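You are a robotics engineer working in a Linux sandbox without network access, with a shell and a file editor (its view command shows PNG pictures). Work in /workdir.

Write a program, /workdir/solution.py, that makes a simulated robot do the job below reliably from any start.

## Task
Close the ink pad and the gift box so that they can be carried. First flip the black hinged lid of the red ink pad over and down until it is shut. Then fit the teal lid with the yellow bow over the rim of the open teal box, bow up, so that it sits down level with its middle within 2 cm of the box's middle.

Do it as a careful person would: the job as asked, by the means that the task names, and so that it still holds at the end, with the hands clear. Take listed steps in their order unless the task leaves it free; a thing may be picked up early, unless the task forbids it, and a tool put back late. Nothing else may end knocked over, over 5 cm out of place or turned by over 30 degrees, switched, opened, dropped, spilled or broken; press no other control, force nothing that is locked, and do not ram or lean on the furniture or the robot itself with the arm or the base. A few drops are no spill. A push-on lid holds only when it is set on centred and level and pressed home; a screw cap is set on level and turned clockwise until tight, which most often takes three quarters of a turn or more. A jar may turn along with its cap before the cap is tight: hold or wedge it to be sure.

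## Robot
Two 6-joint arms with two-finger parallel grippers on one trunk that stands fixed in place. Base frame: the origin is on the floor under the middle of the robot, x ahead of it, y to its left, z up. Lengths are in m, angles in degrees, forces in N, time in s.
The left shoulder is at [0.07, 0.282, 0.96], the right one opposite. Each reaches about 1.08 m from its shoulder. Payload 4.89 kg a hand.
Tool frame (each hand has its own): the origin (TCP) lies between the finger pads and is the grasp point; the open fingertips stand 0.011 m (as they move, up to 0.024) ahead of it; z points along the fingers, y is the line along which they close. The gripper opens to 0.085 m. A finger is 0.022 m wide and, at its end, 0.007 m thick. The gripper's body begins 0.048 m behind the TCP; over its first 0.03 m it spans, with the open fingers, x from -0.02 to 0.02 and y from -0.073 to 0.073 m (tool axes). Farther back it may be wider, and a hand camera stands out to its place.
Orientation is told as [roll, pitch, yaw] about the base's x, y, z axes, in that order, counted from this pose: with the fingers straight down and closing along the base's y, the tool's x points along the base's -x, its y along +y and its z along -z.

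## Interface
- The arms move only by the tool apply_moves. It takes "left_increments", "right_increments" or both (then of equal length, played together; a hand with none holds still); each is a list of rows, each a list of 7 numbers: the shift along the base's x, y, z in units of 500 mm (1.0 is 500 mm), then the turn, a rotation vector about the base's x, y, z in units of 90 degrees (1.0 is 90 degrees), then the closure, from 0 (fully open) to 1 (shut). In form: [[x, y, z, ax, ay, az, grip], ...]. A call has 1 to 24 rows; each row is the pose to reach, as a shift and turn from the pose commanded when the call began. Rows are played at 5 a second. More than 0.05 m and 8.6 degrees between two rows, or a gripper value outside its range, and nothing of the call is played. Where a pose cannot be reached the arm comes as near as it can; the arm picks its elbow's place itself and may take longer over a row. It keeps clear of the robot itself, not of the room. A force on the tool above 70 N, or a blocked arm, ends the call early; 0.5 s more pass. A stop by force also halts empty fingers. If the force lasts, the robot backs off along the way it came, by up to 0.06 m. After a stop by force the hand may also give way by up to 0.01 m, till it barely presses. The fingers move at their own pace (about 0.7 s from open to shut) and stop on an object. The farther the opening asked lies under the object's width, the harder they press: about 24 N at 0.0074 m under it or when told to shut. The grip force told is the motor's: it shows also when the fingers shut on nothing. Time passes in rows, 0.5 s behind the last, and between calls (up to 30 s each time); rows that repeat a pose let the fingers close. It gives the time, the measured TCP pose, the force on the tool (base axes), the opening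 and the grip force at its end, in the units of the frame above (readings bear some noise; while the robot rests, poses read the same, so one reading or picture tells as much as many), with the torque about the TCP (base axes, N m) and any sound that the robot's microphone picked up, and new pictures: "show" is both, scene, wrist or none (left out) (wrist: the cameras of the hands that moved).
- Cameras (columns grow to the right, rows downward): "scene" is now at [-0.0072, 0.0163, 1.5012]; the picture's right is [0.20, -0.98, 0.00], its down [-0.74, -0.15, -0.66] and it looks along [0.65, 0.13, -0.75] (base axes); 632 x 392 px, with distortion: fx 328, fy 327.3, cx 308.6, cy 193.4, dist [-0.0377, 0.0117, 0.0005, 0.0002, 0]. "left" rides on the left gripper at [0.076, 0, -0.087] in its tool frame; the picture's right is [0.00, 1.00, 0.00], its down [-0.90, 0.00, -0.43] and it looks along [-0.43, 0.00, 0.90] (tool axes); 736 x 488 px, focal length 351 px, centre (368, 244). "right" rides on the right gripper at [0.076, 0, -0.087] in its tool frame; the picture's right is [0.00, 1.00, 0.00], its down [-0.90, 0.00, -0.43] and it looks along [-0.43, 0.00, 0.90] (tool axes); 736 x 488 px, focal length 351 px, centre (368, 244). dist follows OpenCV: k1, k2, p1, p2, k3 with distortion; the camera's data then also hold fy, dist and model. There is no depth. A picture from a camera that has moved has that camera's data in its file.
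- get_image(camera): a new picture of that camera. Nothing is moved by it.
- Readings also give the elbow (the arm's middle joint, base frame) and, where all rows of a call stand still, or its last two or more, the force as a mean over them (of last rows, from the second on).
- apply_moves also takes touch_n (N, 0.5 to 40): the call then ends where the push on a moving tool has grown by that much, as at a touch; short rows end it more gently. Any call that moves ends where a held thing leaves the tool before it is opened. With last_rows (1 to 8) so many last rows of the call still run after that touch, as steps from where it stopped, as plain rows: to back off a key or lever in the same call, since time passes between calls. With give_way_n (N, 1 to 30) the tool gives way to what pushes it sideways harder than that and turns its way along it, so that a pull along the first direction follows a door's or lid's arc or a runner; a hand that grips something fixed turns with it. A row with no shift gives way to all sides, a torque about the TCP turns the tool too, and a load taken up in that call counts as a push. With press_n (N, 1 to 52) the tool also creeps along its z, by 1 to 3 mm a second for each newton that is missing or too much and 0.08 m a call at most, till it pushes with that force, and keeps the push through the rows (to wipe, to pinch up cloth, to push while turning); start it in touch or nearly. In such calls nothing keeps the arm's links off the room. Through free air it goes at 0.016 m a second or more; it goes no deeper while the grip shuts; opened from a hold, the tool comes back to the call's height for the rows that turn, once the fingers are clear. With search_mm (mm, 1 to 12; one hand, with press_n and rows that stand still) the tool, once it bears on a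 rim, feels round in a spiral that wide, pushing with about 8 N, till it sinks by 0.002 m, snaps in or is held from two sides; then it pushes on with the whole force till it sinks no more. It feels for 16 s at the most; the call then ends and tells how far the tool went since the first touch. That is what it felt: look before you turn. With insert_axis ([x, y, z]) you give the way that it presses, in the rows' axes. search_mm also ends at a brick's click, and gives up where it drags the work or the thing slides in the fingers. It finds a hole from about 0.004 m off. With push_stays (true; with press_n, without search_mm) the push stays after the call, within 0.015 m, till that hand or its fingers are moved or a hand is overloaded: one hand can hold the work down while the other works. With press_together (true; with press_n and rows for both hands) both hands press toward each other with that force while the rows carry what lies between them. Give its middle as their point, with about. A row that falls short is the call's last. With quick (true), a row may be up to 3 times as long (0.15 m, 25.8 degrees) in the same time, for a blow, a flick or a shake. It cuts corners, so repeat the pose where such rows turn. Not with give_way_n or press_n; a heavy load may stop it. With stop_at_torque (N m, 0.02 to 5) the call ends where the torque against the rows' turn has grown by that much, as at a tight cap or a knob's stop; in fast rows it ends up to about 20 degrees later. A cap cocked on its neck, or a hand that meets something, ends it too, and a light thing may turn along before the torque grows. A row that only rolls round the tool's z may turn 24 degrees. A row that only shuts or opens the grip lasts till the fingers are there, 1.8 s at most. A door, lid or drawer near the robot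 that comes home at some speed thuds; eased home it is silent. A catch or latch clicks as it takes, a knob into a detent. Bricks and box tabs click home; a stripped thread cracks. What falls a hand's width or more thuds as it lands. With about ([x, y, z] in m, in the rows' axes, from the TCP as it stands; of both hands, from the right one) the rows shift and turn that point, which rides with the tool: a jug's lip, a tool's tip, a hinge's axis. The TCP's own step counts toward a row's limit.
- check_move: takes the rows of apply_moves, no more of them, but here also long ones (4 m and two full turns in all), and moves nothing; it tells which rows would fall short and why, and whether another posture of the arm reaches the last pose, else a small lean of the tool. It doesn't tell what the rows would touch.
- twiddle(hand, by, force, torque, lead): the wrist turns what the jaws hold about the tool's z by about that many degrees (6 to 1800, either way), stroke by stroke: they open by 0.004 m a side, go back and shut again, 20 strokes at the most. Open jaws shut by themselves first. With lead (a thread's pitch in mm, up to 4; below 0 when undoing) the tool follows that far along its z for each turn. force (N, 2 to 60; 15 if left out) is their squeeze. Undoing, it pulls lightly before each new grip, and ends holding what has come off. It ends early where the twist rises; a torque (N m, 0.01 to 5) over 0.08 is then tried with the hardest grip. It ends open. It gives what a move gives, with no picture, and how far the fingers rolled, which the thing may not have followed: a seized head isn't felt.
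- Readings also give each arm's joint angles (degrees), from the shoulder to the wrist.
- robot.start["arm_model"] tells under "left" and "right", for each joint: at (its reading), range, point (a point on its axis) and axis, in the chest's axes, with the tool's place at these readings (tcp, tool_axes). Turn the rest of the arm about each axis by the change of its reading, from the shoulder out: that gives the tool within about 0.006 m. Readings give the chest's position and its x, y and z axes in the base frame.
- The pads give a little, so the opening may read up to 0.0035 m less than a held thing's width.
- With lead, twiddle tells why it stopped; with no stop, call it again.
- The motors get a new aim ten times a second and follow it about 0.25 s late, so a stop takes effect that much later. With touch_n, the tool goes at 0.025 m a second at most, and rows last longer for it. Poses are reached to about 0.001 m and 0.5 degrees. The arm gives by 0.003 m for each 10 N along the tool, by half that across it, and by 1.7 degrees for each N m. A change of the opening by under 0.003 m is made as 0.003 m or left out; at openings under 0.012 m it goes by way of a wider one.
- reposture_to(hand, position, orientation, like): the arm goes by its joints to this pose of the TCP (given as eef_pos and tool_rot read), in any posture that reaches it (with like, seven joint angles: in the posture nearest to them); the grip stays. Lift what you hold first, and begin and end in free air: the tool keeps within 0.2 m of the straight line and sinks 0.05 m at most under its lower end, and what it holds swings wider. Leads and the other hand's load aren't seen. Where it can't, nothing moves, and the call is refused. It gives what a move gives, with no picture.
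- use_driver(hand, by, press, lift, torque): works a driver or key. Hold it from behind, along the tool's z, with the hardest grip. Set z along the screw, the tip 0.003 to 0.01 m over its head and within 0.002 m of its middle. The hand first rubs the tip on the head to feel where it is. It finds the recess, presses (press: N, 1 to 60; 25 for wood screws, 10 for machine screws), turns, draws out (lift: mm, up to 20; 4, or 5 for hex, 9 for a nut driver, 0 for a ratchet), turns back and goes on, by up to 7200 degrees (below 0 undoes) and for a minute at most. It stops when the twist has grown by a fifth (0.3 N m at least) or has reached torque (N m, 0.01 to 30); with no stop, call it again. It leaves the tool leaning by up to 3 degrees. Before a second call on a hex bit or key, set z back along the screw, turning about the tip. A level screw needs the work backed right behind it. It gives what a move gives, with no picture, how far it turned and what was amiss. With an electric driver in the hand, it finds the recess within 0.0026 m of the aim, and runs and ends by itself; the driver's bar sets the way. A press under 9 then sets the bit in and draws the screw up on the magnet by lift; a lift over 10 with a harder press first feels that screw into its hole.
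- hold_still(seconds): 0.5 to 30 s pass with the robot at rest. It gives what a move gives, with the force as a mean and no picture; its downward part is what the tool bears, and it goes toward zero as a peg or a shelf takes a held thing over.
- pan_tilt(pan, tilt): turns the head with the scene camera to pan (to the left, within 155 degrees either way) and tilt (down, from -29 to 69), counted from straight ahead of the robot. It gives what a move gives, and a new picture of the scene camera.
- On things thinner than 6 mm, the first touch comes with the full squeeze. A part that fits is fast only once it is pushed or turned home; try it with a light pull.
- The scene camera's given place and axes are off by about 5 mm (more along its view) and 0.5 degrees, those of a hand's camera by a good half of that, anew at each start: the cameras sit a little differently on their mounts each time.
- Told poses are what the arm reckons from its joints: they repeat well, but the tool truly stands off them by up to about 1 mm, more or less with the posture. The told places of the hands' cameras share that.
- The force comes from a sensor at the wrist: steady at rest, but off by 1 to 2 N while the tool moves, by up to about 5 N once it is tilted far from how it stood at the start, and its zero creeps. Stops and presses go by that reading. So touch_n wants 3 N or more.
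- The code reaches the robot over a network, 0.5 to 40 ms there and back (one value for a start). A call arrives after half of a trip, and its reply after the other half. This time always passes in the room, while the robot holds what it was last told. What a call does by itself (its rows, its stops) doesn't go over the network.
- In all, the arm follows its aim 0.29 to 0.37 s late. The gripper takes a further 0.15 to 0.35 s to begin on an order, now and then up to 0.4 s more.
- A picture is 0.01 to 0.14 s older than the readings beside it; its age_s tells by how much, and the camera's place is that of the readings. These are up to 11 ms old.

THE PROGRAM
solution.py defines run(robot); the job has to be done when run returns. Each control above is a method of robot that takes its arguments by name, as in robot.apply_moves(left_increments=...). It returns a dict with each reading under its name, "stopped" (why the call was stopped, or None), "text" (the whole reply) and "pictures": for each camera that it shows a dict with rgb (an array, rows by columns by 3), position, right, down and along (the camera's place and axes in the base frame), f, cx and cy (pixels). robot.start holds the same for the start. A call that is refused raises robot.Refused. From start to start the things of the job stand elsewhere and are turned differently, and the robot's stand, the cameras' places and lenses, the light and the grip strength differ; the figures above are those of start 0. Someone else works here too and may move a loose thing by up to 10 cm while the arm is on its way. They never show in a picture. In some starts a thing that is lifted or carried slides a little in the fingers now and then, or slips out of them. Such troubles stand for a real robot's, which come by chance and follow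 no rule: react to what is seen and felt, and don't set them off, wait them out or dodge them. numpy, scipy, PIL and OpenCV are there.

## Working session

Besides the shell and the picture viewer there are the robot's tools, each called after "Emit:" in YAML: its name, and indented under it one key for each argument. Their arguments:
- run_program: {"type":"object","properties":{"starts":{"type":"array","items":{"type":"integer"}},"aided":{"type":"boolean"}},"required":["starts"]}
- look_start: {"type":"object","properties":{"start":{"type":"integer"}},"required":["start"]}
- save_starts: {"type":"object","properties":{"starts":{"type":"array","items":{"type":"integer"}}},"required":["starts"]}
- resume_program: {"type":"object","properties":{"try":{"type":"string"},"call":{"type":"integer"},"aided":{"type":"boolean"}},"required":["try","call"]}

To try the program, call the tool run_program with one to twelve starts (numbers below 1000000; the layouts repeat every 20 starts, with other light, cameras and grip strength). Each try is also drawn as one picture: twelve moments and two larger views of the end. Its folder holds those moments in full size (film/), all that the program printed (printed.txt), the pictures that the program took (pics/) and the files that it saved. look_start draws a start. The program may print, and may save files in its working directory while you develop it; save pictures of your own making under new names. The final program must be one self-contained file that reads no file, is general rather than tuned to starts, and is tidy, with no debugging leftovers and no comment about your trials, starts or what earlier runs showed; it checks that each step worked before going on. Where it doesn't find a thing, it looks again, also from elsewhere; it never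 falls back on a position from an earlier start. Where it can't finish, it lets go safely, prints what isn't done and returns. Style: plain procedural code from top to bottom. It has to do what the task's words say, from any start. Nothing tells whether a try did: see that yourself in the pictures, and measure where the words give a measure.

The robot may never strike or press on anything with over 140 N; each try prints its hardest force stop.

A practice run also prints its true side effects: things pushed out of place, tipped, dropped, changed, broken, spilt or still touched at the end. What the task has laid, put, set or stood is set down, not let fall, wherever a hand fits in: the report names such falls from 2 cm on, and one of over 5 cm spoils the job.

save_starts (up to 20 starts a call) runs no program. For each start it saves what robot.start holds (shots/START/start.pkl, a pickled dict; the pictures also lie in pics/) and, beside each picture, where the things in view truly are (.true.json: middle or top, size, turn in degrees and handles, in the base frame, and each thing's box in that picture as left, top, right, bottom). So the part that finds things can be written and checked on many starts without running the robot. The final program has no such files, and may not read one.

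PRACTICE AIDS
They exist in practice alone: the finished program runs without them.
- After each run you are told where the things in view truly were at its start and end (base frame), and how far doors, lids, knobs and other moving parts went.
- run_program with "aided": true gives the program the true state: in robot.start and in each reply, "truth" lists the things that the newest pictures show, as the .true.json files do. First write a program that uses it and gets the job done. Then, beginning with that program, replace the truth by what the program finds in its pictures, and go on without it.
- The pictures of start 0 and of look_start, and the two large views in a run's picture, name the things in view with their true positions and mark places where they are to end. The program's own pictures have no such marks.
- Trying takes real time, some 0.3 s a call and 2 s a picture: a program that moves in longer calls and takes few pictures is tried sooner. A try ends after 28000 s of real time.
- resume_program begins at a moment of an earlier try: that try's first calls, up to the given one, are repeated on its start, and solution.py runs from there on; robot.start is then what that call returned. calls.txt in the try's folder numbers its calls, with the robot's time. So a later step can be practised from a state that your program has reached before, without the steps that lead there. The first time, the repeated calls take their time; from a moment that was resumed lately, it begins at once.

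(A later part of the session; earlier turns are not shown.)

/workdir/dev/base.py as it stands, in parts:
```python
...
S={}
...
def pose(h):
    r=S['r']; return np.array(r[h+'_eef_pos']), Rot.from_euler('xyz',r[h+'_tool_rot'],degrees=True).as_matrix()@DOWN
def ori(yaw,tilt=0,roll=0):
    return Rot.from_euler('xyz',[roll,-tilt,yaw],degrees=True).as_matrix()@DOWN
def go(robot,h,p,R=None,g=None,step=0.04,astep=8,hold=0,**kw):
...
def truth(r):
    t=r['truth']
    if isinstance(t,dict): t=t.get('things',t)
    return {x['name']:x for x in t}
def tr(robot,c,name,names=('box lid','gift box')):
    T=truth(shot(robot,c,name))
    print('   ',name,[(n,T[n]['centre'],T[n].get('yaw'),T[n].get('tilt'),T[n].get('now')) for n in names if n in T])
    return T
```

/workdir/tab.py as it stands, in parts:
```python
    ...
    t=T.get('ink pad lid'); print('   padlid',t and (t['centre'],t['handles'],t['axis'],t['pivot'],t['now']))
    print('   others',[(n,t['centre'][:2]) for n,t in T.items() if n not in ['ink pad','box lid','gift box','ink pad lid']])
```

```bash
cd /workdir && grep -E "OFF|hover|down|grip \[|lift2|over|touch" runs/004_start1/printed.txt | sed -e 's/, None//g' -e "s/'box lid', //; s/'gift box', //" | cut -c1-150; grep stopped runs/004_start1/printed.txt | cut -c45-140
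```

```text
    touch [([0.731, -0.306, 0.786], -79.0, 0), ([0.736, -0.099, 0.808], -10.0, 0)]
    grip [([0.731, -0.306, 0.786], -79.0, 0), ([0.736, -0.099, 0.808], -10.0, 0)]
    lift2 [([0.731, -0.306, 0.911], -79.0, 0), ([0.736, -0.099, 0.808], -10.0, 0)]
    over [([0.736, -0.099, 0.912], -10.0, 0), ([0.736, -0.099, 0.808], -10.0, 0)]
OFF (0, 0, 0)
    hover [([0.736, -0.099, 0.89], -10.0, 0), ([0.736, -0.099, 0.808], -10.0, 0)]
    down [([0.736, -0.099, 0.857], -9.0, 0), ([0.736, -0.099, 0.808], -10.0, 0)]
OFF (2, 0, 0)
    hover [([0.738, -0.099, 0.89], -10.0, 0), ([0.736, -0.099, 0.808], -10.0, 0)]
    down [([0.737, -0.099, 0.882], -9.0, 1), ([0.736, -0.099, 0.808], -9.0, 0)]
OFF (-2, 0, 0)
    hover [([0.734, -0.098, 0.889], -9.0, 1), ([0.736, -0.099, 0.808], -9.0, 0)]
    down [([0.735, -0.099, 0.883], -9.0, 1), ([0.736, -0.099, 0.808], -9.0, 0)]
OFF (0, 2, 0)
    hover [([0.736, -0.096, 0.89], -9.0, 1), ([0.736, -0.099, 0.808], -9.0, 0)]
    down [([0.736, -0.097, 0.883], -9.0, 0), ([0.736, -0.099, 0.808], -9.0, 0)]
OFF (0, -2, 0)
    hover [([0.736, -0.101, 0.891], -9.0, 1), ([0.736, -0.099, 0.808], -9.0, 0)]
    down [([0.736, -0.1, 0.882], -9.0, 1), ([0.736, -0.099, 0.808], -9.0, 0)]
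OFF (3, 0, 0)
    hover [([0.739, -0.099, 0.89], -9.0, 1), ([0.736, -0.099, 0.808], -9.0, 0)]
    down [([0.739, -0.099, 0.881], -9.0, 1), ([0.736, -0.099, 0.808], -9.0, 0)]
OFF (-3, 0, 0)
    hover [([0.733, -0.099, 0.891], -9.0, 1), ([0.736, -0.099, 0.808], -9.0, 0)]
    down [([0.733, -0.099, 0.883], -9.0, 0), ([0.736, -0.099, 0.808], -9.0, 0)]
OFF (0, 3, 0)
    hover [([0.736, -0.096, 0.891], -9.0, 1), ([0.736, -0.099, 0.808], -9.0, 0)]
    down [([0.737, -0.097, 0.882], -9.0, 1), ([0.736, -0.099, 0.808], -9.0, 0)]
OFF (0, -3, 0)
    hover [([0.735, -0.102, 0.891], -9.0, 1), ([0.736, -0.099, 0.808], -9.0, 0)]
    down [([0.735, -0.102, 0.881], -9.0, 1), ([0.736, -0.098, 0.808], -9.0, 0)]
OFF (0, 4.5, 0)
    hover [([0.737, -0.093, 0.89], -9.0, 1), ([0.736, -0.098, 0.808], -9.0, 0)]
    down [([0.737, -0.094, 0.883], -9.0, 0), ([0.736, -0.099, 0.808], -9.0, 0)]
OFF (0, 0, 2)
    hover [([0.737, -0.099, 0.891], -7.0, 1), ([0.736, -0.099, 0.808], -9.0, 0)]
    down [([0.736, -0.1, 0.883], -7.0, 0), ([0.736, -0.098, 0.809], -9.0, 0)]
OFF (0, 0, -2)
    hover [([0.735, -0.099, 0.891], -11.0, 1), ([0.736, -0.098, 0.808], -9.0, 0)]
    down [([0.735, -0.099, 0.883], -11.0, 0), ([0.736, -0.099, 0.808], -9.0, 0)]
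OFF (0, 0, 0)
    hover [([0.736, -0.099, 0.891], -9.0, 1), ([0.736, -0.099, 0.808], -9.0, 0)]
    down [([0.737, -0.099, 0.857], -9.0, 0), ([0.736, -0.099, 0.808], -9.0, 0)]
    down [([0.736, -0.099, 0.856], -9.0, 0), ([0.736, -0.098, 0.808], -9.0, 0)]
[0.731, -0.3063, 0.8117] [0.0, 0.1, -70.8] F [0.1, 0.3, 0.7] T [-0.04, -0.01, 0.02] w 0.0384 0.2
at [0.736, -0.0989, 0.8868] [-0.1, 0.0, -1.9] F [-0.9, 0.1, 1.1] T [0.02, -0.09, 0.01] w 0.018 2
at [0.7372, -0.0994, 0.9114] [0.0, 0.3, -2.0] F [-0.8, 0.4, -0.2] T [-0.04, -0.11, 0.02] w 0.018
at [0.735, -0.0988, 0.9127] [0.2, -0.2, -2.0] F [-0.5, 0.3, -1.0] T [-0.04, -0.07, 0.02] w 0.018
at [0.7363, -0.0968, 0.9123] [-0.1, -0.3, -2.0] F [-1.0, 0.6, 0.8] T [-0.21, -0.27, 0.02] w 0.01
at [0.7361, -0.1007, 0.9113] [0.3, -0.1, -2.0] F [-0.4, -0.2, 0.2] T [0.05, -0.06, 0.02] w 0.018
at [0.7392, -0.0994, 0.9108] [-0.1, 0.3, -2.0] F [0.0, 0.2, 2.3] T [-0.11, 0.22, -0.01] w 0.018 
at [0.7335, -0.0991, 0.913] [-0.3, -0.4, -2.0] F [-0.6, 1.0, 0.2] T [-0.15, -0.12, 0.02] w 0.018
at [0.7369, -0.0967, 0.912] [-0.3, -0.1, -2.0] F [0.1, -0.1, 1.8] T [-0.06, -0.12, 0.04] w 0.018
at [0.7353, -0.1021, 0.9108] [0.1, -0.4, -2.0] F [-0.7, 0.1, 1.0] T [0.06, -0.12, 0.03] w 0.018 
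at [0.7373, -0.0939, 0.9123] [-0.3, -0.1, -2.0] F [-0.5, 0.0, 0.2] T [0.0, -0.06, 0.04] w 0.018 
at [0.7362, -0.1001, 0.9124] [0.0, -0.1, 0.1] F [-0.3, 0.5, 0.4] T [-0.09, -0.02, 0.03] w 0.018 
at [0.7356, -0.099, 0.9122] [-0.2, 0.0, -4.2] F [-0.4, 0.2, 1.2] T [-0.08, -0.17, 0.07] w 0.018 
at [0.7366, -0.0992, 0.8863] [-0.3, -0.1, -1.9] F [-0.4, 0.6, 1.5] T [-0.04, -0.08, 0.03] w 0.01
at [0.7363, -0.0991, 0.8856] [-0.2, 0.0, -1.9] F [-0.6, 0.6, 2.8] T [-0.01, -0.1, 0.0] w 0.018 2
 the tool changed by as much as was asked; the commanded pose now lies on the row's line, as far
```

```bash
cd /workdir && cat dev/base.py > solution.py; cat >> solution.py <<'E'
def run(robot):
    S['r']=robot.start
    T=truth(robot.start)
    go(robot,'left',[0.45,0.5,1.05],ori(0)); go(robot,'right',[0.45,-0.5,1.05],ori(0))
    robot.pan_tilt(pan=0,tilt=42); T.update(tr(robot,'scene','scene'))
    H=np.array(T['ink pad lid']['pivot'])
    go(robot,'left',[H[0]+0.01,H[1],0.92],ori(0,10),g=1); T.update(tr(robot,'left','pad'))
    go(robot,'left',[0.45,0.5,1.05],ori(0),g=0)
    B=np.array(T['gift box']['centre']); yb=(T['gift box']['yaw']+8-30+45)%90-45+30
    tl=30 if np.hypot(B[0]-.06,B[1]+.42)>0.93 else 15
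    go(robot,'right',[B[0]-.02,B[1],0.98],ori(yb,tl)); tr(robot,'right','box top')
    go(robot,'right',[B[0],B[1],0.94],ori(yb,tl)); T.update(tr(robot,'right','box near')); tr(robot,'scene','scene survey')
    for z in [0.94,0.87,0.86]:
        L=np.array(T['box lid']['centre']); y=(T['box lid']['yaw']+8+60)%180-60
        go(robot,'right',np.array([L[0],L[1],z])-0.012*ori(y,tl)[:,2]*[1,1,0],ori(y,tl),hold=2); T.update(tr(robot,'right','lid'))
    p,_=pose('right')
    go(robot,'right',p,ori(y,tl),g=0.55,hold=3)
    go(robot,'right',p-[0,0,0.06],ori(y,tl),step=0.003,touch_n=4); tr(robot,'right','touch')
    p,_=pose('right')
    go(robot,'right',p+[0,0,0.004],ori(y,tl))
    go(robot,'right',p+[0,0,0.004],ori(y,tl),g=1,hold=3); tr(robot,'right','grip')
    go(robot,'right',p+[0,0,0.125],ori(y,tl),step=0.02); T.update(tr(robot,'right','lift'))
    B=np.array(T['gift box']['centre'])
    go(robot,'right',np.array([B[0],B[1],p[2]+0.125])-0.012*ori(yb,tl)[:,2]*[1,1,0],ori(yb,tl),step=0.02,astep=5); T.update(tr(robot,'right','over'))
    tr(robot,'scene','scene hover')
    go(robot,'left',[B[0]-0.15,B[1]+0.25,1.0],ori(-70,45)); tr(robot,'left','other hand')
    d=np.array(T['gift box']['centre'])-T['box lid']['centre']; d[2]=-0.015
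    yb+=(T['gift box']['yaw']-T['box lid']['yaw']+45)%90-45
    p,_=pose('right')
    go(robot,'right',p+d,ori(yb,tl),step=0.01); T=tr(robot,'right','hover')
    go(robot,'right',p+d-[0,0,0.045],ori(yb,tl),step=0.002,touch_n=4); T=tr(robot,'right','down')
    p,_=pose('right')
    go(robot,'right',p,ori(yb,tl),g=0.5,hold=3); T=tr(robot,'right','open')
    go(robot,'right',p+[0,0,0.07],ori(yb,tl),g=0); T=tr(robot,'right','up')
    go(robot,'left',[0.45,0.5,1.05],ori(0)); go(robot,'right',[0.45,-0.5,1.05],ori(0)); tr(robot,'scene','scene end')
E
```

```text
(no output)
```

Emit:
run_program:
  starts: [10,9,2]
  aided: true

```text
start 10: the program ran to its end; ended at 59 s after 42 calls; force stops 0; side effects: none; picture: runs/005_start10/film.png
truly, at the start (base frame, m): ink pad lid middle [0.898, 0.24, 0.803], turned to 100.3 degrees (shut 0.0, open 180.0); box lid middle [0.848, -0.148, 0.786], turned 133.0 degrees; gift box middle [0.896, 0.07, 0.808], turned 120.0 degrees; ink pad middle [0.852, 0.24, 0.766], turned -90.0 degrees; craft glue bottle middle [0.978, 0.335, 0.772], turned -20.0 degrees; craft glue nozzle middle [0.994, 0.378, 0.772], turned -20.0 degrees
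truly, at the end (base frame, m): ink pad lid middle [0.898, 0.24, 0.803], turned to 100.3 degrees (shut 0.0, open 180.0); box lid middle [0.896, 0.069, 0.857], turned -149.0 degrees; gift box middle [0.896, 0.07, 0.808], turned 120.0 degrees
truly, parts that move: ink pad lid turns from 0 (shut) to 180 (open) degrees: 100.3 at the start, 100.3 to 100.3 on the way, 100.3 at the end; orange envelope end turns from 0 (shut) to 70 (open) degrees: -0.6 at the start, -0.6 to -0.6 on the way, -0.6 at the end; orange envelope end turns from 0 (shut) to 70 (open) degrees: 0.1 at the start, 0.1 to 0.1 on the way, 0.1 at the end; green envelope end turns from 0 (shut) to 70 (open) degrees: 0.1 at the start, 0.1 to 0.1 on the way, 0.1 at the end; orange envelope end turns from 0 (shut) to 70 (open) degrees: -0.6 at the start, -0.6 to -0.6 on the way, -0.6 at the end; green envelope end turns from 0 (shut) to 70 (open) degrees: -0.6 at the start, -0.6 to -0.6 on the way, -0.6 at the end; orange envelope flap turns from 0 (shut) to 178 (open) degrees: -0 at the start, -0 to -0 on the way, -0 at the end
-0.5, -29.9, -38.5] F [-0.2, -1.2, 0.5] T [0.17, 0.03, 0.03] w 0.018 37.5 stop None
    lift [('box lid', [0.848, -0.148, 0.907], 133.0, 0, None), ('gift box', [0.896, 0.07, 0.808], 120.0, 0, None)]
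right t 41.4 want [0.8913 0.0663 0.9389] at [0.8909, 0.067, 0.9389] [0.3, -29.9, 37.7] F [-0.5, -0.5, 0.3] T [0.07, -0.04, -0.03] w 0.018 38.1 stop None
    over [('box lid', [0.895, 0.071, 0.907], -150.0, 0, None), ('gift box', [0.896, 0.07, 0.808], 120.0, 0, None)]
    scene hover [('box lid', [0.895, 0.07, 0.907], -150.0, 1, None), ('gift box', [0.896, 0.07, 0.808], 120.0, 0, None)]
left t 44.4 want [0.746 0.32  1.   ] at [0.7461, 0.3198, 0.9997] [0.0, -44.9, -70.1] F [-2.1, 1.1, -0.2] T [-0.19, -0.25, 0.16] w 0.0848 0.0 stop None
    other hand [('box lid', [0.895, 0.07, 0.907], -150.0, 0, None), ('gift box', [0.896, 0.07, 0.808], 120.0, 0, None)]
right t 45.6 want [0.8921 0.0655 0.9236] at [0.8924, 0.0657, 0.9241] [0.0, -30.2, 37.9] F [-0.5, 0.2, 0.4] T [-0.02, -0.01, -0.06] w 0.018 38.0 stop None
    hover [('box lid', [0.896, 0.069, 0.892], -150.0, 0, None), ('gift box', [0.896, 0.07, 0.808], 120.0, 0, None)]
right t 47.9 want [0.8921 0.0655 0.8786] at [0.8921, 0.0653, 0.913] [0.0, -30.2, 37.9] F [-0.2, 0.0, 0.3] T [-0.01, 0.01, -0.06] w 0.018 37.9 stop stopped in row 9 (right hand): the force on the tool changed by as much as was asked; the commanded pose now lies on the row's line, as far along as the tool got
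    down [('box lid', [0.896, 0.069, 0.881], -150.0, 0, None), ('gift box', [0.896, 0.07, 0.808], 120.0, 0, None)]
right t 49.5 want [0.8921 0.0653 0.913 ] at [0.8921, 0.0653, 0.9135] [0.3, -30.0, 38.0] F [-0.4, 0.1, 0.5] T [-0.01, -0.02, -0.06] w 0.0428 0.0 stop None
    open [('box lid', [0.896, 0.069, 0.857], -149.0, 0, None), ('gift box', [0.896, 0.07, 0.808], 120.0, 0, None)]
right t 51.3 want [0.8921 0.0653 0.983 ] at [0.8921, 0.0655, 0.9828] [-0.1, -29.8, 38.3] F [-0.3, 0.2, 0.7] T [-0.03, 0.0, -0.07] w 0.0853 0.0 stop None
    up [('box lid', [0.896, 0.069, 0.857], -149.0, 0, None), ('gift box', [0.896, 0.07, 0.808], 120.0, 0, None)]
left t 54.3 want [0.45 0.5  1.05] at [0.4498, 0.4998, 1.0502] [-0.3, -0.3, 0.0] F [0.1, -0.2, -0.4] T [0.04, 0.04, -0.02] w 0.0848 0.1 stop None
right t 58.8 want [ 0.45 -0.5   1.05] at [0.4496, -0.4993, 1.0498] [0.0, -0.5, -0.1] F [0.1, -0.4, 0.2] T [0.06, 0.03, 0.0] w 0.0853 0.1 stop None
    scene end [('box lid', [0.896, 0.069, 0.857], -149.0, 0, None), ('gift box', [0.896, 0.07, 0.808], 120.0, 0, None)]

start 9: the program ran to its end; ended at 57 s after 42 calls; force stops 0; side effects: none; picture: runs/005_start9/film.png
truly, at the start (base frame, m): ink pad lid middle [0.848, 0.24, 0.803], turned to 100.3 degrees (shut 0.0, open 180.0); box lid middle [0.697, -0.231, 0.786], turned 97.0 degrees; gift box middle [0.792, 0.051, 0.808], turned 56.0 degrees; ink pad middle [0.802, 0.24, 0.766], turned -90.0 degrees; craft glue bottle middle [0.928, 0.335, 0.772], turned -20.0 degrees
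truly, at the end (base frame, m): ink pad lid middle [0.848, 0.24, 0.803], turned to 100.3 degrees (shut 0.0, open 180.0); box lid middle [0.792, 0.05, 0.857], turned 56.0 degrees; gift box middle [0.792, 0.051, 0.808], turned 56.0 degrees
truly, parts that move: ink pad lid turns from 0 (shut) to 180 (open) degrees: 100.3 at the start, 100.3 to 100.3 on the way, 100.3 at the end; orange envelope end turns from 0 (shut) to 70 (open) degrees: -0.6 at the start, -0.6 to -0.6 on the way, -0.6 at the end; orange envelope end turns from 0 (shut) to 70 (open) degrees: 0.1 at the start, 0.1 to 0.1 on the way, 0.1 at the end; green envelope end turns from 0 (shut) to 70 (open) degrees: 0.1 at the start, 0.1 to 0.1 on the way, 0.1 at the end; orange envelope end turns from 0 (shut) to 70 (open) degrees: -0.6 at the start, -0.6 to -0.6 on the way, -0.6 at the end; green envelope end turns from 0 (shut) to 70 (open) degrees: -0.6 at the start, -0.6 to -0.6 on the way, -0.6 at the end; orange envelope flap turns from 0 (shut) to 178 (open) degrees: -0 at the start, -0 to -0 on the way, -0 at the end
] at [0.6979, -0.2345, 0.9379] [0.1, -15.0, 105.1] F [0.4, 0.0, -0.8] T [0.0, 0.07, 0.02] w 0.0181 44.7 stop None
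    lift [('box lid', [0.697, -0.231, 0.906], 97.0, 1, None), ('gift box', [0.792, 0.051, 0.808], 56.0, 0, None)]
right t 38.0 want [0.7906 0.0482 0.9387] at [0.7905, 0.0489, 0.9392] [-0.3, -14.8, 64.1] F [1.1, -0.2, -0.5] T [-0.01, 0.13, 0.04] w 0.0181 44.4 stop None
    over [('box lid', [0.792, 0.052, 0.907], 56.0, 1, None), ('gift box', [0.792, 0.051, 0.808], 56.0, 0, None)]
    scene hover [('box lid', [0.792, 0.052, 0.907], 56.0, 1, None), ('gift box', [0.792, 0.051, 0.808], 56.0, 0, None)]
left t 41.0 want [0.642 0.301 1.   ] at [0.6417, 0.3007, 1.0001] [-0.3, -45.0, -69.8] F [-0.1, -1.5, -0.4] T [0.16, -0.12, 0.02] w 0.0848 0.0 stop None
    other hand [('box lid', [0.793, 0.051, 0.907], 56.0, 1, None), ('gift box', [0.792, 0.051, 0.808], 56.0, 0, None)]
right t 42.1 want [0.7905 0.0475 0.9242] at [0.7908, 0.0474, 0.9233] [0.4, -15.1, 64.0] F [1.0, 0.0, 0.3] T [-0.07, 0.16, 0.04] w 0.0181 44.7 stop None
    hover [('box lid', [0.792, 0.05, 0.892], 56.0, 1, None), ('gift box', [0.792, 0.051, 0.808], 56.0, 0, None)]
right t 47.0 want [0.7905 0.0475 0.8792] at [0.7905, 0.047, 0.8887] [-0.1, -15.3, 63.6] F [1.0, 0.1, 1.3] T [-0.03, 0.16, 0.05] w 0.0181 44.3 stop stopped in row 22 (right hand): the force on the tool changed by as much as was asked; the commanded pose now lies on the row's line, as far along as the tool got
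    down [('box lid', [0.793, 0.05, 0.857], 56.0, 0, None), ('gift box', [0.792, 0.051, 0.808], 56.0, 0, None)]
right t 48.6 want [0.7905 0.047  0.8887] at [0.7906, 0.047, 0.8888] [0.2, -14.7, 64.0] F [0.6, 0.2, 0.5] T [-0.07, 0.09, 0.01] w 0.0428 0.0 stop None
    open [('box lid', [0.792, 0.05, 0.857], 56.0, 0, None), ('gift box', [0.792, 0.051, 0.808], 56.0, 0, None)]
right t 50.4 want [0.7905 0.047  0.9587] at [0.7904, 0.0475, 0.9584] [-0.3, -14.9, 64.2] F [0.8, -0.1, -0.7] T [0.0, 0.11, 0.02] w 0.0853 0.0 stop None
    up [('box lid', [0.792, 0.05, 0.857], 56.0, 0, None), ('gift box', [0.792, 0.051, 0.808], 56.0, 0, None)]
left t 53.3 want [0.45 0.5  1.05] at [0.4499, 0.4997, 1.05] [0.0, -0.1, 0.2] F [0.4, -0.4, 0.4] T [0.05, 0.04, 0.0] w 0.0848 0.1 stop None
right t 57.4 want [ 0.45 -0.5   1.05] at [0.449, -0.5, 1.0499] [0.2, -0.3, -0.2] F [0.2, 0.2, -0.5] T [-0.02, 0.06, -0.02] w 0.0853 0.2 stop None
    scene end [('box lid', [0.792, 0.05, 0.857], 56.0, 0, None), ('gift box', [0.792, 0.051, 0.808], 56.0, 0, None)]

start 2: the program ran to its end; ended at 55 s after 42 calls; force stops 0; side effects: none; picture: runs/005_start2/film.png
truly, at the start (base frame, m): ink pad lid middle [0.898, 0.19, 0.803], turned to 100.3 degrees (shut 0.0, open 180.0); box lid middle [0.807, -0.192, 0.786], turned 56.0 degrees; gift box middle [0.797, 0.038, 0.808], turned -92.0 degrees
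truly, at the end (base frame, m): ink pad lid middle [0.898, 0.19, 0.803], turned to 100.3 degrees (shut 0.0, open 180.0); box lid middle [0.785, 0.03, 0.881], turned -3.0 degrees; gift box middle [0.797, 0.038, 0.808], turned -92.0 degrees
truly, parts that move: ink pad lid turns from 0 (shut) to 180 (open) degrees: 100.3 at the start, 100.3 to 100.3 on the way, 100.3 at the end; orange envelope end turns from 0 (shut) to 70 (open) degrees: -0.6 at the start, -0.6 to -0.6 on the way, -0.6 at the end; orange envelope end turns from 0 (shut) to 70 (open) degrees: 0.1 at the start, 0.1 to 0.1 on the way, 0.1 at the end; orange envelope flap turns from 0 (shut) to 178 (open) degrees: -0 at the start, -0 to -0 on the way, -0 at the end; orange envelope end turns from 0 (shut) to 70 (open) degrees: -0.6 at the start, -0.6 to -0.6 on the way, -0.6 at the end; green envelope end turns from 0 (shut) to 70 (open) degrees: 0.1 at the start, 0.1 to 0.1 on the way, 0.1 at the end; green envelope end turns from 0 (shut) to 70 (open) degrees: 0.1 at the start, 0.1 to 0.1 on the way, 0.1 at the end; green envelope end turns from 0 (shut) to 70 (open) degrees: -0.6 at the start, -0.6 to -0.6 on the way, -0.6 at the end
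-0.2605, 0.939] [0.1, -14.8, 68.3] F [-0.4, 0.1, -1.1] T [0.02, -0.04, -0.05] w 0.0181 26.7 stop None
    lift [('box lid', [0.781, -0.257, 0.905], 61.0, 4, None), ('gift box', [0.797, 0.038, 0.808], -92.0, 0, None)]
right t 38.3 want [0.7939 0.0377 0.9388] at [0.7936, 0.0378, 0.9392] [-0.1, -14.9, 5.8] F [-0.2, -0.2, 0.5] T [-0.05, 0.02, 0.01] w 0.0181 26.9 stop None
    over [('box lid', [0.801, 0.038, 0.898], -2.0, 11, None), ('gift box', [0.797, 0.038, 0.808], -92.0, 0, None)]
    scene hover [('box lid', [0.801, 0.039, 0.898], -2.0, 11, None), ('gift box', [0.797, 0.038, 0.808], -92.0, 0, None)]
left t 41.3 want [0.647 0.288 1.   ] at [0.647, 0.2874, 1.0002] [-0.2, -44.7, -69.9] F [0.7, 0.2, 0.1] T [0.03, 0.05, -0.04] w 0.0853 0.1 stop None
    other hand [('box lid', [0.801, 0.038, 0.898], -2.0, 11, None), ('gift box', [0.797, 0.038, 0.808], -92.0, 0, None)]
right t 42.4 want [0.7895 0.0378 0.9243] at [0.7893, 0.0374, 0.9242] [-0.1, -15.2, 6.3] F [0.6, 0.1, 1.1] T [0.03, 0.09, 0.01] w 0.0181 26.6 stop None
    hover [('box lid', [0.793, 0.037, 0.884], 0.0, 2, None), ('gift box', [0.797, 0.038, 0.808], -92.0, 0, None)]
right t 43.9 want [0.7895 0.0378 0.8793] at [0.79, 0.0376, 0.9221] [-0.2, -15.4, 6.3] F [0.5, 0.3, 2.2] T [-0.02, 0.0, -0.02] w 0.0181 26.1 stop stopped in row 5 (right hand): the force on the tool changed by as much as was asked; the commanded pose now lies on the row's line, as far along as the tool got
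    down [('box lid', [0.793, 0.038, 0.882], 0.0, 1, None), ('gift box', [0.797, 0.038, 0.808], -92.0, 0, None)]
right t 45.4 want [0.79   0.0376 0.9221] at [0.79, 0.0375, 0.922] [-0.1, -14.5, 5.9] F [0.0, 0.6, 0.0] T [-0.09, 0.0, -0.03] w 0.0428 0.1 stop None
    open [('box lid', [0.785, 0.03, 0.881], -3.0, 17, None), ('gift box', [0.797, 0.038, 0.808], -92.0, 0, None)]
right t 47.2 want [0.79   0.0376 0.9921] at [0.7898, 0.0376, 0.992] [0.0, -15.2, 5.8] F [0.0, 0.0, -0.2] T [0.01, 0.01, -0.02] w 0.0853 0.0 stop None
    up [('box lid', [0.785, 0.03, 0.881], -3.0, 17, None), ('gift box', [0.797, 0.038, 0.808], -92.0, 0, None)]
left t 51.2 want [0.45 0.5  1.05] at [0.4502, 0.4992, 1.0492] [0.1, 0.0, 0.0] F [-0.1, -0.3, -0.8] T [0.04, -0.06, -0.01] w 0.0853 0.0 stop None
right t 55.0 want [ 0.45 -0.5   1.05] at [0.4497, -0.4984, 1.0494] [0.3, -0.4, 0.0] F [-0.2, 0.6, 0.4] T [-0.09, -0.01, -0.02] w 0.0853 0.0 stop None
    scene end [('box lid', [0.785, 0.03, 0.881], -3.0, 17, None), ('gift box', [0.797, 0.038, 0.808], -92.0, 0, None)]
```

```bash
cd /workdir && cat > sh.py <<'E'
import sys,pickle,os
from PIL import Image, ImageDraw
ims=[]
for a in sys.argv[2:]:
    run,names=a.split(':')
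    S=pickle.load(open(f'runs/{run}/shots.pkl','rb'))
    for n in names.split(','):
        s=S[int(n)] if n.lstrip('-').isdigit() else [x for x in S if x['name']==n][-1]
        i=Image.fromarray(s['pic']['rgb']); ImageDraw.Draw(i).text((2,2),run+' '+n+' '+s['name'],fill=(255,255,0)); ims.append(i)
sc=float(os.environ.get('SC',1)); c=int(os.environ.get('C',2))
w=int(max(i.width for i in ims)*sc); h=int(max(i.height for i in ims)*sc)
W=Image.new('RGB',(w*c,h*((len(ims)+c-1)//c)))
for k,i in enumerate(ims): W.paste(i.resize((int(i.width*sc),int(i.height*sc)),Image.LANCZOS),(w*(k%c),h*(k//c)))
W.save(sys.argv[1])
E
SC=0.7 C=3 python3 sh.py /tmp/a.png "005_start10:other hand,over,box near,scene hover" "005_start9:other hand,box near" "005_start2:other hand,over,up"; grep -E "^    " runs/005_start2/printed.txt | cut -c1-80
```

```text
    scene [('box lid', [0.807, -0.192, 0.786], 56.0, 0, None), ('gift box', [0.7
    pad [('box lid', [0.807, -0.192, 0.786], 56.0, 0, None), ('gift box', [0.797
    box top [('box lid', [0.807, -0.192, 0.786], 56.0, 0, None), ('gift box', [0
    box near [('box lid', [0.807, -0.192, 0.786], 56.0, 0, None), ('gift box', [
    scene survey [('box lid', [0.807, -0.192, 0.786], 56.0, 0, None), ('gift box
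    lid [('box lid', [0.807, -0.192, 0.786], 56.0, 0, None), ('gift box', [0.797
    lid [('box lid', [0.781, -0.258, 0.786], 60.0, 0, None), ('gift box', [0.797
    lid [('box lid', [0.781, -0.258, 0.786], 60.0, 0, None), ('gift box', [0.797
    touch [('box lid', [0.781, -0.258, 0.786], 60.0, 0, None), ('gift box', [0.7
    grip [('box lid', [0.78, -0.258, 0.786], 59.0, 0, None), ('gift box', [0.797
    lift [('box lid', [0.781, -0.257, 0.905], 61.0, 4, None), ('gift box', [0.79
    over [('box lid', [0.801, 0.038, 0.898], -2.0, 11, None), ('gift box', [0.79
    scene hover [('box lid', [0.801, 0.039, 0.898], -2.0, 11, None), ('gift box'
    other hand [('box lid', [0.801, 0.038, 0.898], -2.0, 11, None), ('gift box',
    hover [('box lid', [0.793, 0.037, 0.884], 0.0, 2, None), ('gift box', [0.797
    down [('box lid', [0.793, 0.038, 0.882], 0.0, 1, None), ('gift box', [0.797,
    open [('box lid', [0.785, 0.03, 0.881], -3.0, 17, None), ('gift box', [0.797
    up [('box lid', [0.785, 0.03, 0.881], -3.0, 17, None), ('gift box', [0.797, 
    scene end [('box lid', [0.785, 0.03, 0.881], -3.0, 17, None), ('gift box', [
```

View /tmp/a.png

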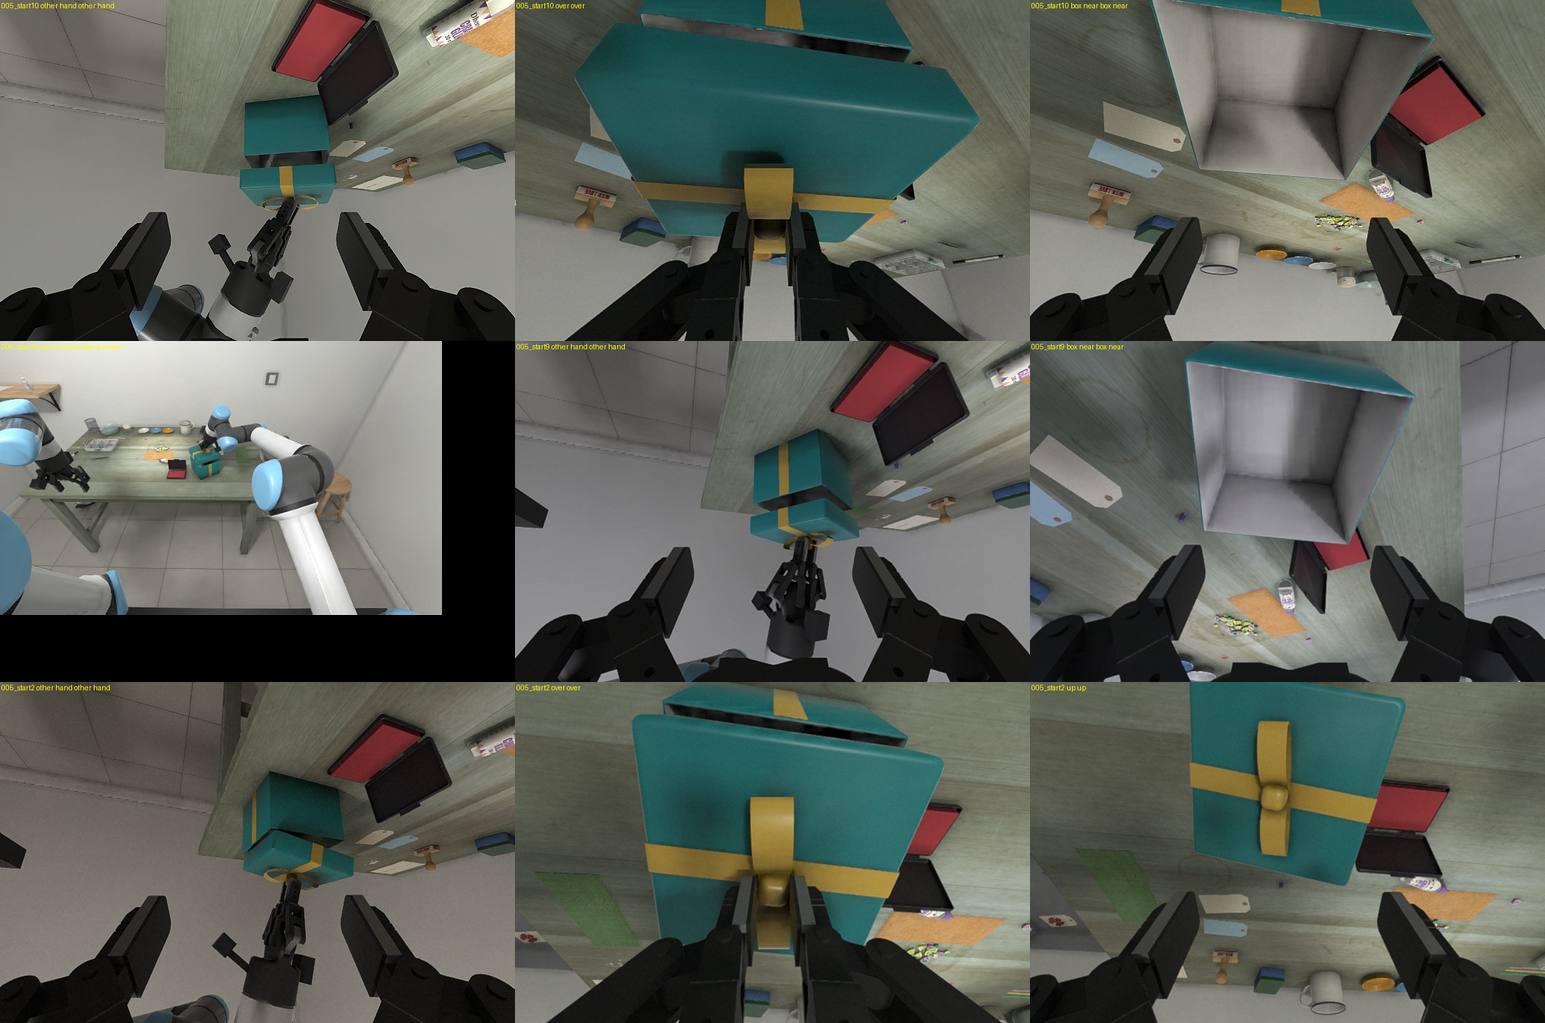

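Emit:
save_starts:
  starts: [20,21,22,23,24,25,26,27,28,29,30,31,32,33,34,35,36,37,38,39]

```text
shots/20: start.pkl, pics/000_scene.true.json, pics/000_right.true.json, pics/000_left.true.json
shots/21: start.pkl, pics/000_scene.true.json, pics/000_right.true.json, pics/000_left.true.json
shots/22: start.pkl, pics/000_scene.true.json, pics/000_right.true.json, pics/000_left.true.json
shots/23: start.pkl, pics/000_scene.true.json, pics/000_right.true.json, pics/000_left.true.json
shots/24: start.pkl, pics/000_scene.true.json, pics/000_right.true.json, pics/000_left.true.json
shots/25: start.pkl, pics/000_scene.true.json, pics/000_right.true.json, pics/000_left.true.json
shots/26: start.pkl, pics/000_scene.true.json, pics/000_right.true.json, pics/000_left.true.json
shots/27: start.pkl, pics/000_scene.true.json, pics/000_right.true.json, pics/000_left.true.json
shots/28: start.pkl, pics/000_scene.true.json, pics/000_right.true.json, pics/000_left.true.json
shots/29: start.pkl, pics/000_scene.true.json, pics/000_right.true.json, pics/000_left.true.json
shots/30: start.pkl, pics/000_scene.true.json, pics/000_right.true.json, pics/000_left.true.json
shots/31: start.pkl, pics/000_scene.true.json, pics/000_right.true.json, pics/000_left.true.json
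shots/32: start.pkl, pics/000_scene.true.json, pics/000_right.true.json, pics/000_left.true.json
shots/33: start.pkl, pics/000_scene.true.json, pics/000_right.true.json, pics/000_left.true.json
shots/34: start.pkl, pics/000_scene.true.json, pics/000_right.true.json, pics/000_left.true.json
shots/35: start.pkl, pics/000_scene.true.json, pics/000_right.true.json, pics/000_left.true.json
shots/36: start.pkl, pics/000_scene.true.json, pics/000_right.true.json, pics/000_left.true.json
shots/37: start.pkl, pics/000_scene.true.json, pics/000_right.true.json, pics/000_left.true.json
shots/38: start.pkl, pics/000_scene.true.json, pics/000_right.true.json, pics/000_left.true.json
shots/39: start.pkl, pics/000_scene.true.json, pics/000_right.true.json, pics/000_left.true.json
```

```bash
cd /workdir && cat > dev/col.py <<'E'
import pickle,json,numpy as np,cv2
def proj(p,X):
    d=np.array(X)-p['position']; x=d@p['right']/(d@p['along']); y=d@p['down']/(d@p['along'])
    if 'dist' in p:
        k=p['dist']; r=x*x+y*y; s=1+k[0]*r+k[1]*r*r; x*=s;y*=s
    return int(p['cx']+p['f']*x),int(p['cy']+p.get('fy',p['f'])*y)
import collections
A=collections.defaultdict(list)
for s in range(40):
    d=pickle.load(open(f'shots/{s}/start.pkl','rb'))
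    for c,p in d['pictures'].items():
        T={t['name']:t for t in json.load(open(f'shots/{s}/pics/000_{c}.true.json'))['things']}
        hsv=cv2.cvtColor(cv2.GaussianBlur(p['rgb'],(0,0),0.8).astype(np.float32)/255,cv2.COLOR_RGB2HSV)
        for n in ['box lid','gift box','ink pad']:
            if n in T and 'box' in T[n]:
                l,t,r,b=T[n]['box']; q=hsv[t:b,l:r]
                H,S,V=q[...,0],q[...,1],q[...,2]
                for k,m in dict(teal=(H>155)&(H<215)&(S>.3)&(V>.12),yel=(H>25)&(H<65)&(S>.42)&(V>.2),red=((H>330)|(H<15))&(S>.45)&(V>.2)).items():
                    if (k=='red')!=(n=='ink pad'): continue
                    if m.size==0: continue
                    m=cv2.erode(m.astype(np.uint8),np.ones((3,3)))>0
                    if m.sum()>25: A[n,k,c=='scene'].append([np.percentile((H[m]+60)%360-60,[5,50,95]),np.percentile(S[m],[5,50,95]),np.percentile(V[m],[5,50,95])])
np.set_printoptions(precision=2,suppress=True,linewidth=200)
for k,v in A.items():
    v=np.array(v); print(k,len(v)); print('  min',v.min(0).ravel()); print('  max',v.max(0).ravel())
E
python3 dev/col.py
python3 - <<'E'
import pickle
from PIL import Image
W=Image.new('RGB',(1440,960))
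for k,(r,n,b) in enumerate([('005_start10','box near',(220,200)),('005_start10','box near',(500,10)),('005_start9','box near',(230,220)),('005_start9','box near',(480,40)),('005_start2','box near',(230,220)),('005_start2','over',(170,190))]):
    s=[x for x in pickle.load(open(f'/workdir/runs/{r}/shots.pkl','rb')) if x['name']==n][0]
    W.paste(Image.fromarray(s['pic']['rgb']).crop((b[0],b[1],b[0]+80,b[1]+80)).resize((480,480),Image.NEAREST),(480*(k%3),480*(k//3)))
W.resize((1080,720)).save('/tmp/a.png')
E
```

```text
('box lid', 'teal', True) 40
  min [167.65 171.6  173.33   0.45   0.51   0.61   0.19   0.27   0.3 ]
  max [183.34 185.92 187.16   0.56   0.65   0.73   0.37   0.49   0.53]
('box lid', 'yel', True) 38
  min [37.26 38.87 40.46  0.5   0.54  0.58  0.23  0.37  0.45]
  max [47.19 49.09 50.    0.59  0.65  0.75  0.53  0.7   0.82]
('gift box', 'teal', True) 40
  min [168.75 172.34 174.23   0.45   0.61   0.65   0.16   0.25   0.29]
  max [184.09 186.   187.11   0.58   0.72   0.75   0.33   0.49   0.56]
('ink pad', 'red', True) 32
  min [-6.37 -5.22 -4.14  0.54  0.59  0.61  0.31  0.35  0.39]
  max [-0.87  0.    1.94  0.6   0.64  0.66  0.48  0.66  0.71]
('box lid', 'teal', False) 63
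  min [168.   172.59 173.77   0.41   0.52   0.58   0.18   0.24   0.3 ]
  max [188.85 189.88 191.03   0.59   0.71   0.79   0.47   0.58   0.64]
('box lid', 'yel', False) 56
  min [36.15 38.13 39.33  0.45  0.47  0.48  0.25  0.37  0.4 ]
  max [60.94 62.34 63.66  0.61  0.65  0.75  0.62  0.9   0.96]
('gift box', 'teal', False) 80
  min [163.45 170.2  172.5    0.37   0.54   0.59   0.18   0.24   0.35]
  max [186.67 189.23 190.84   0.6    0.76   0.79   0.38   0.55   0.64]
('ink pad', 'red', False) 62
  min [-10.    -8.45  -7.01   0.54   0.59   0.6    0.28   0.38   0.42]
  max [0.68 1.36 2.03 0.61 0.65 0.66 0.54 0.78 0.82]
('gift box', 'yel', False) 44
  min [32.35 33.2  39.61  0.48  0.52  0.54  0.26  0.39  0.43]
  max [46.78 48.2  49.96  0.62  0.67  0.68  0.53  0.74  0.78]
('gift box', 'yel', True) 4
  min [39.29 40.47 41.67  0.57  0.6   0.61  0.32  0.5   0.53]
  max [44.69 45.75 46.74  0.6   0.65  0.68  0.36  0.52  0.56]
```

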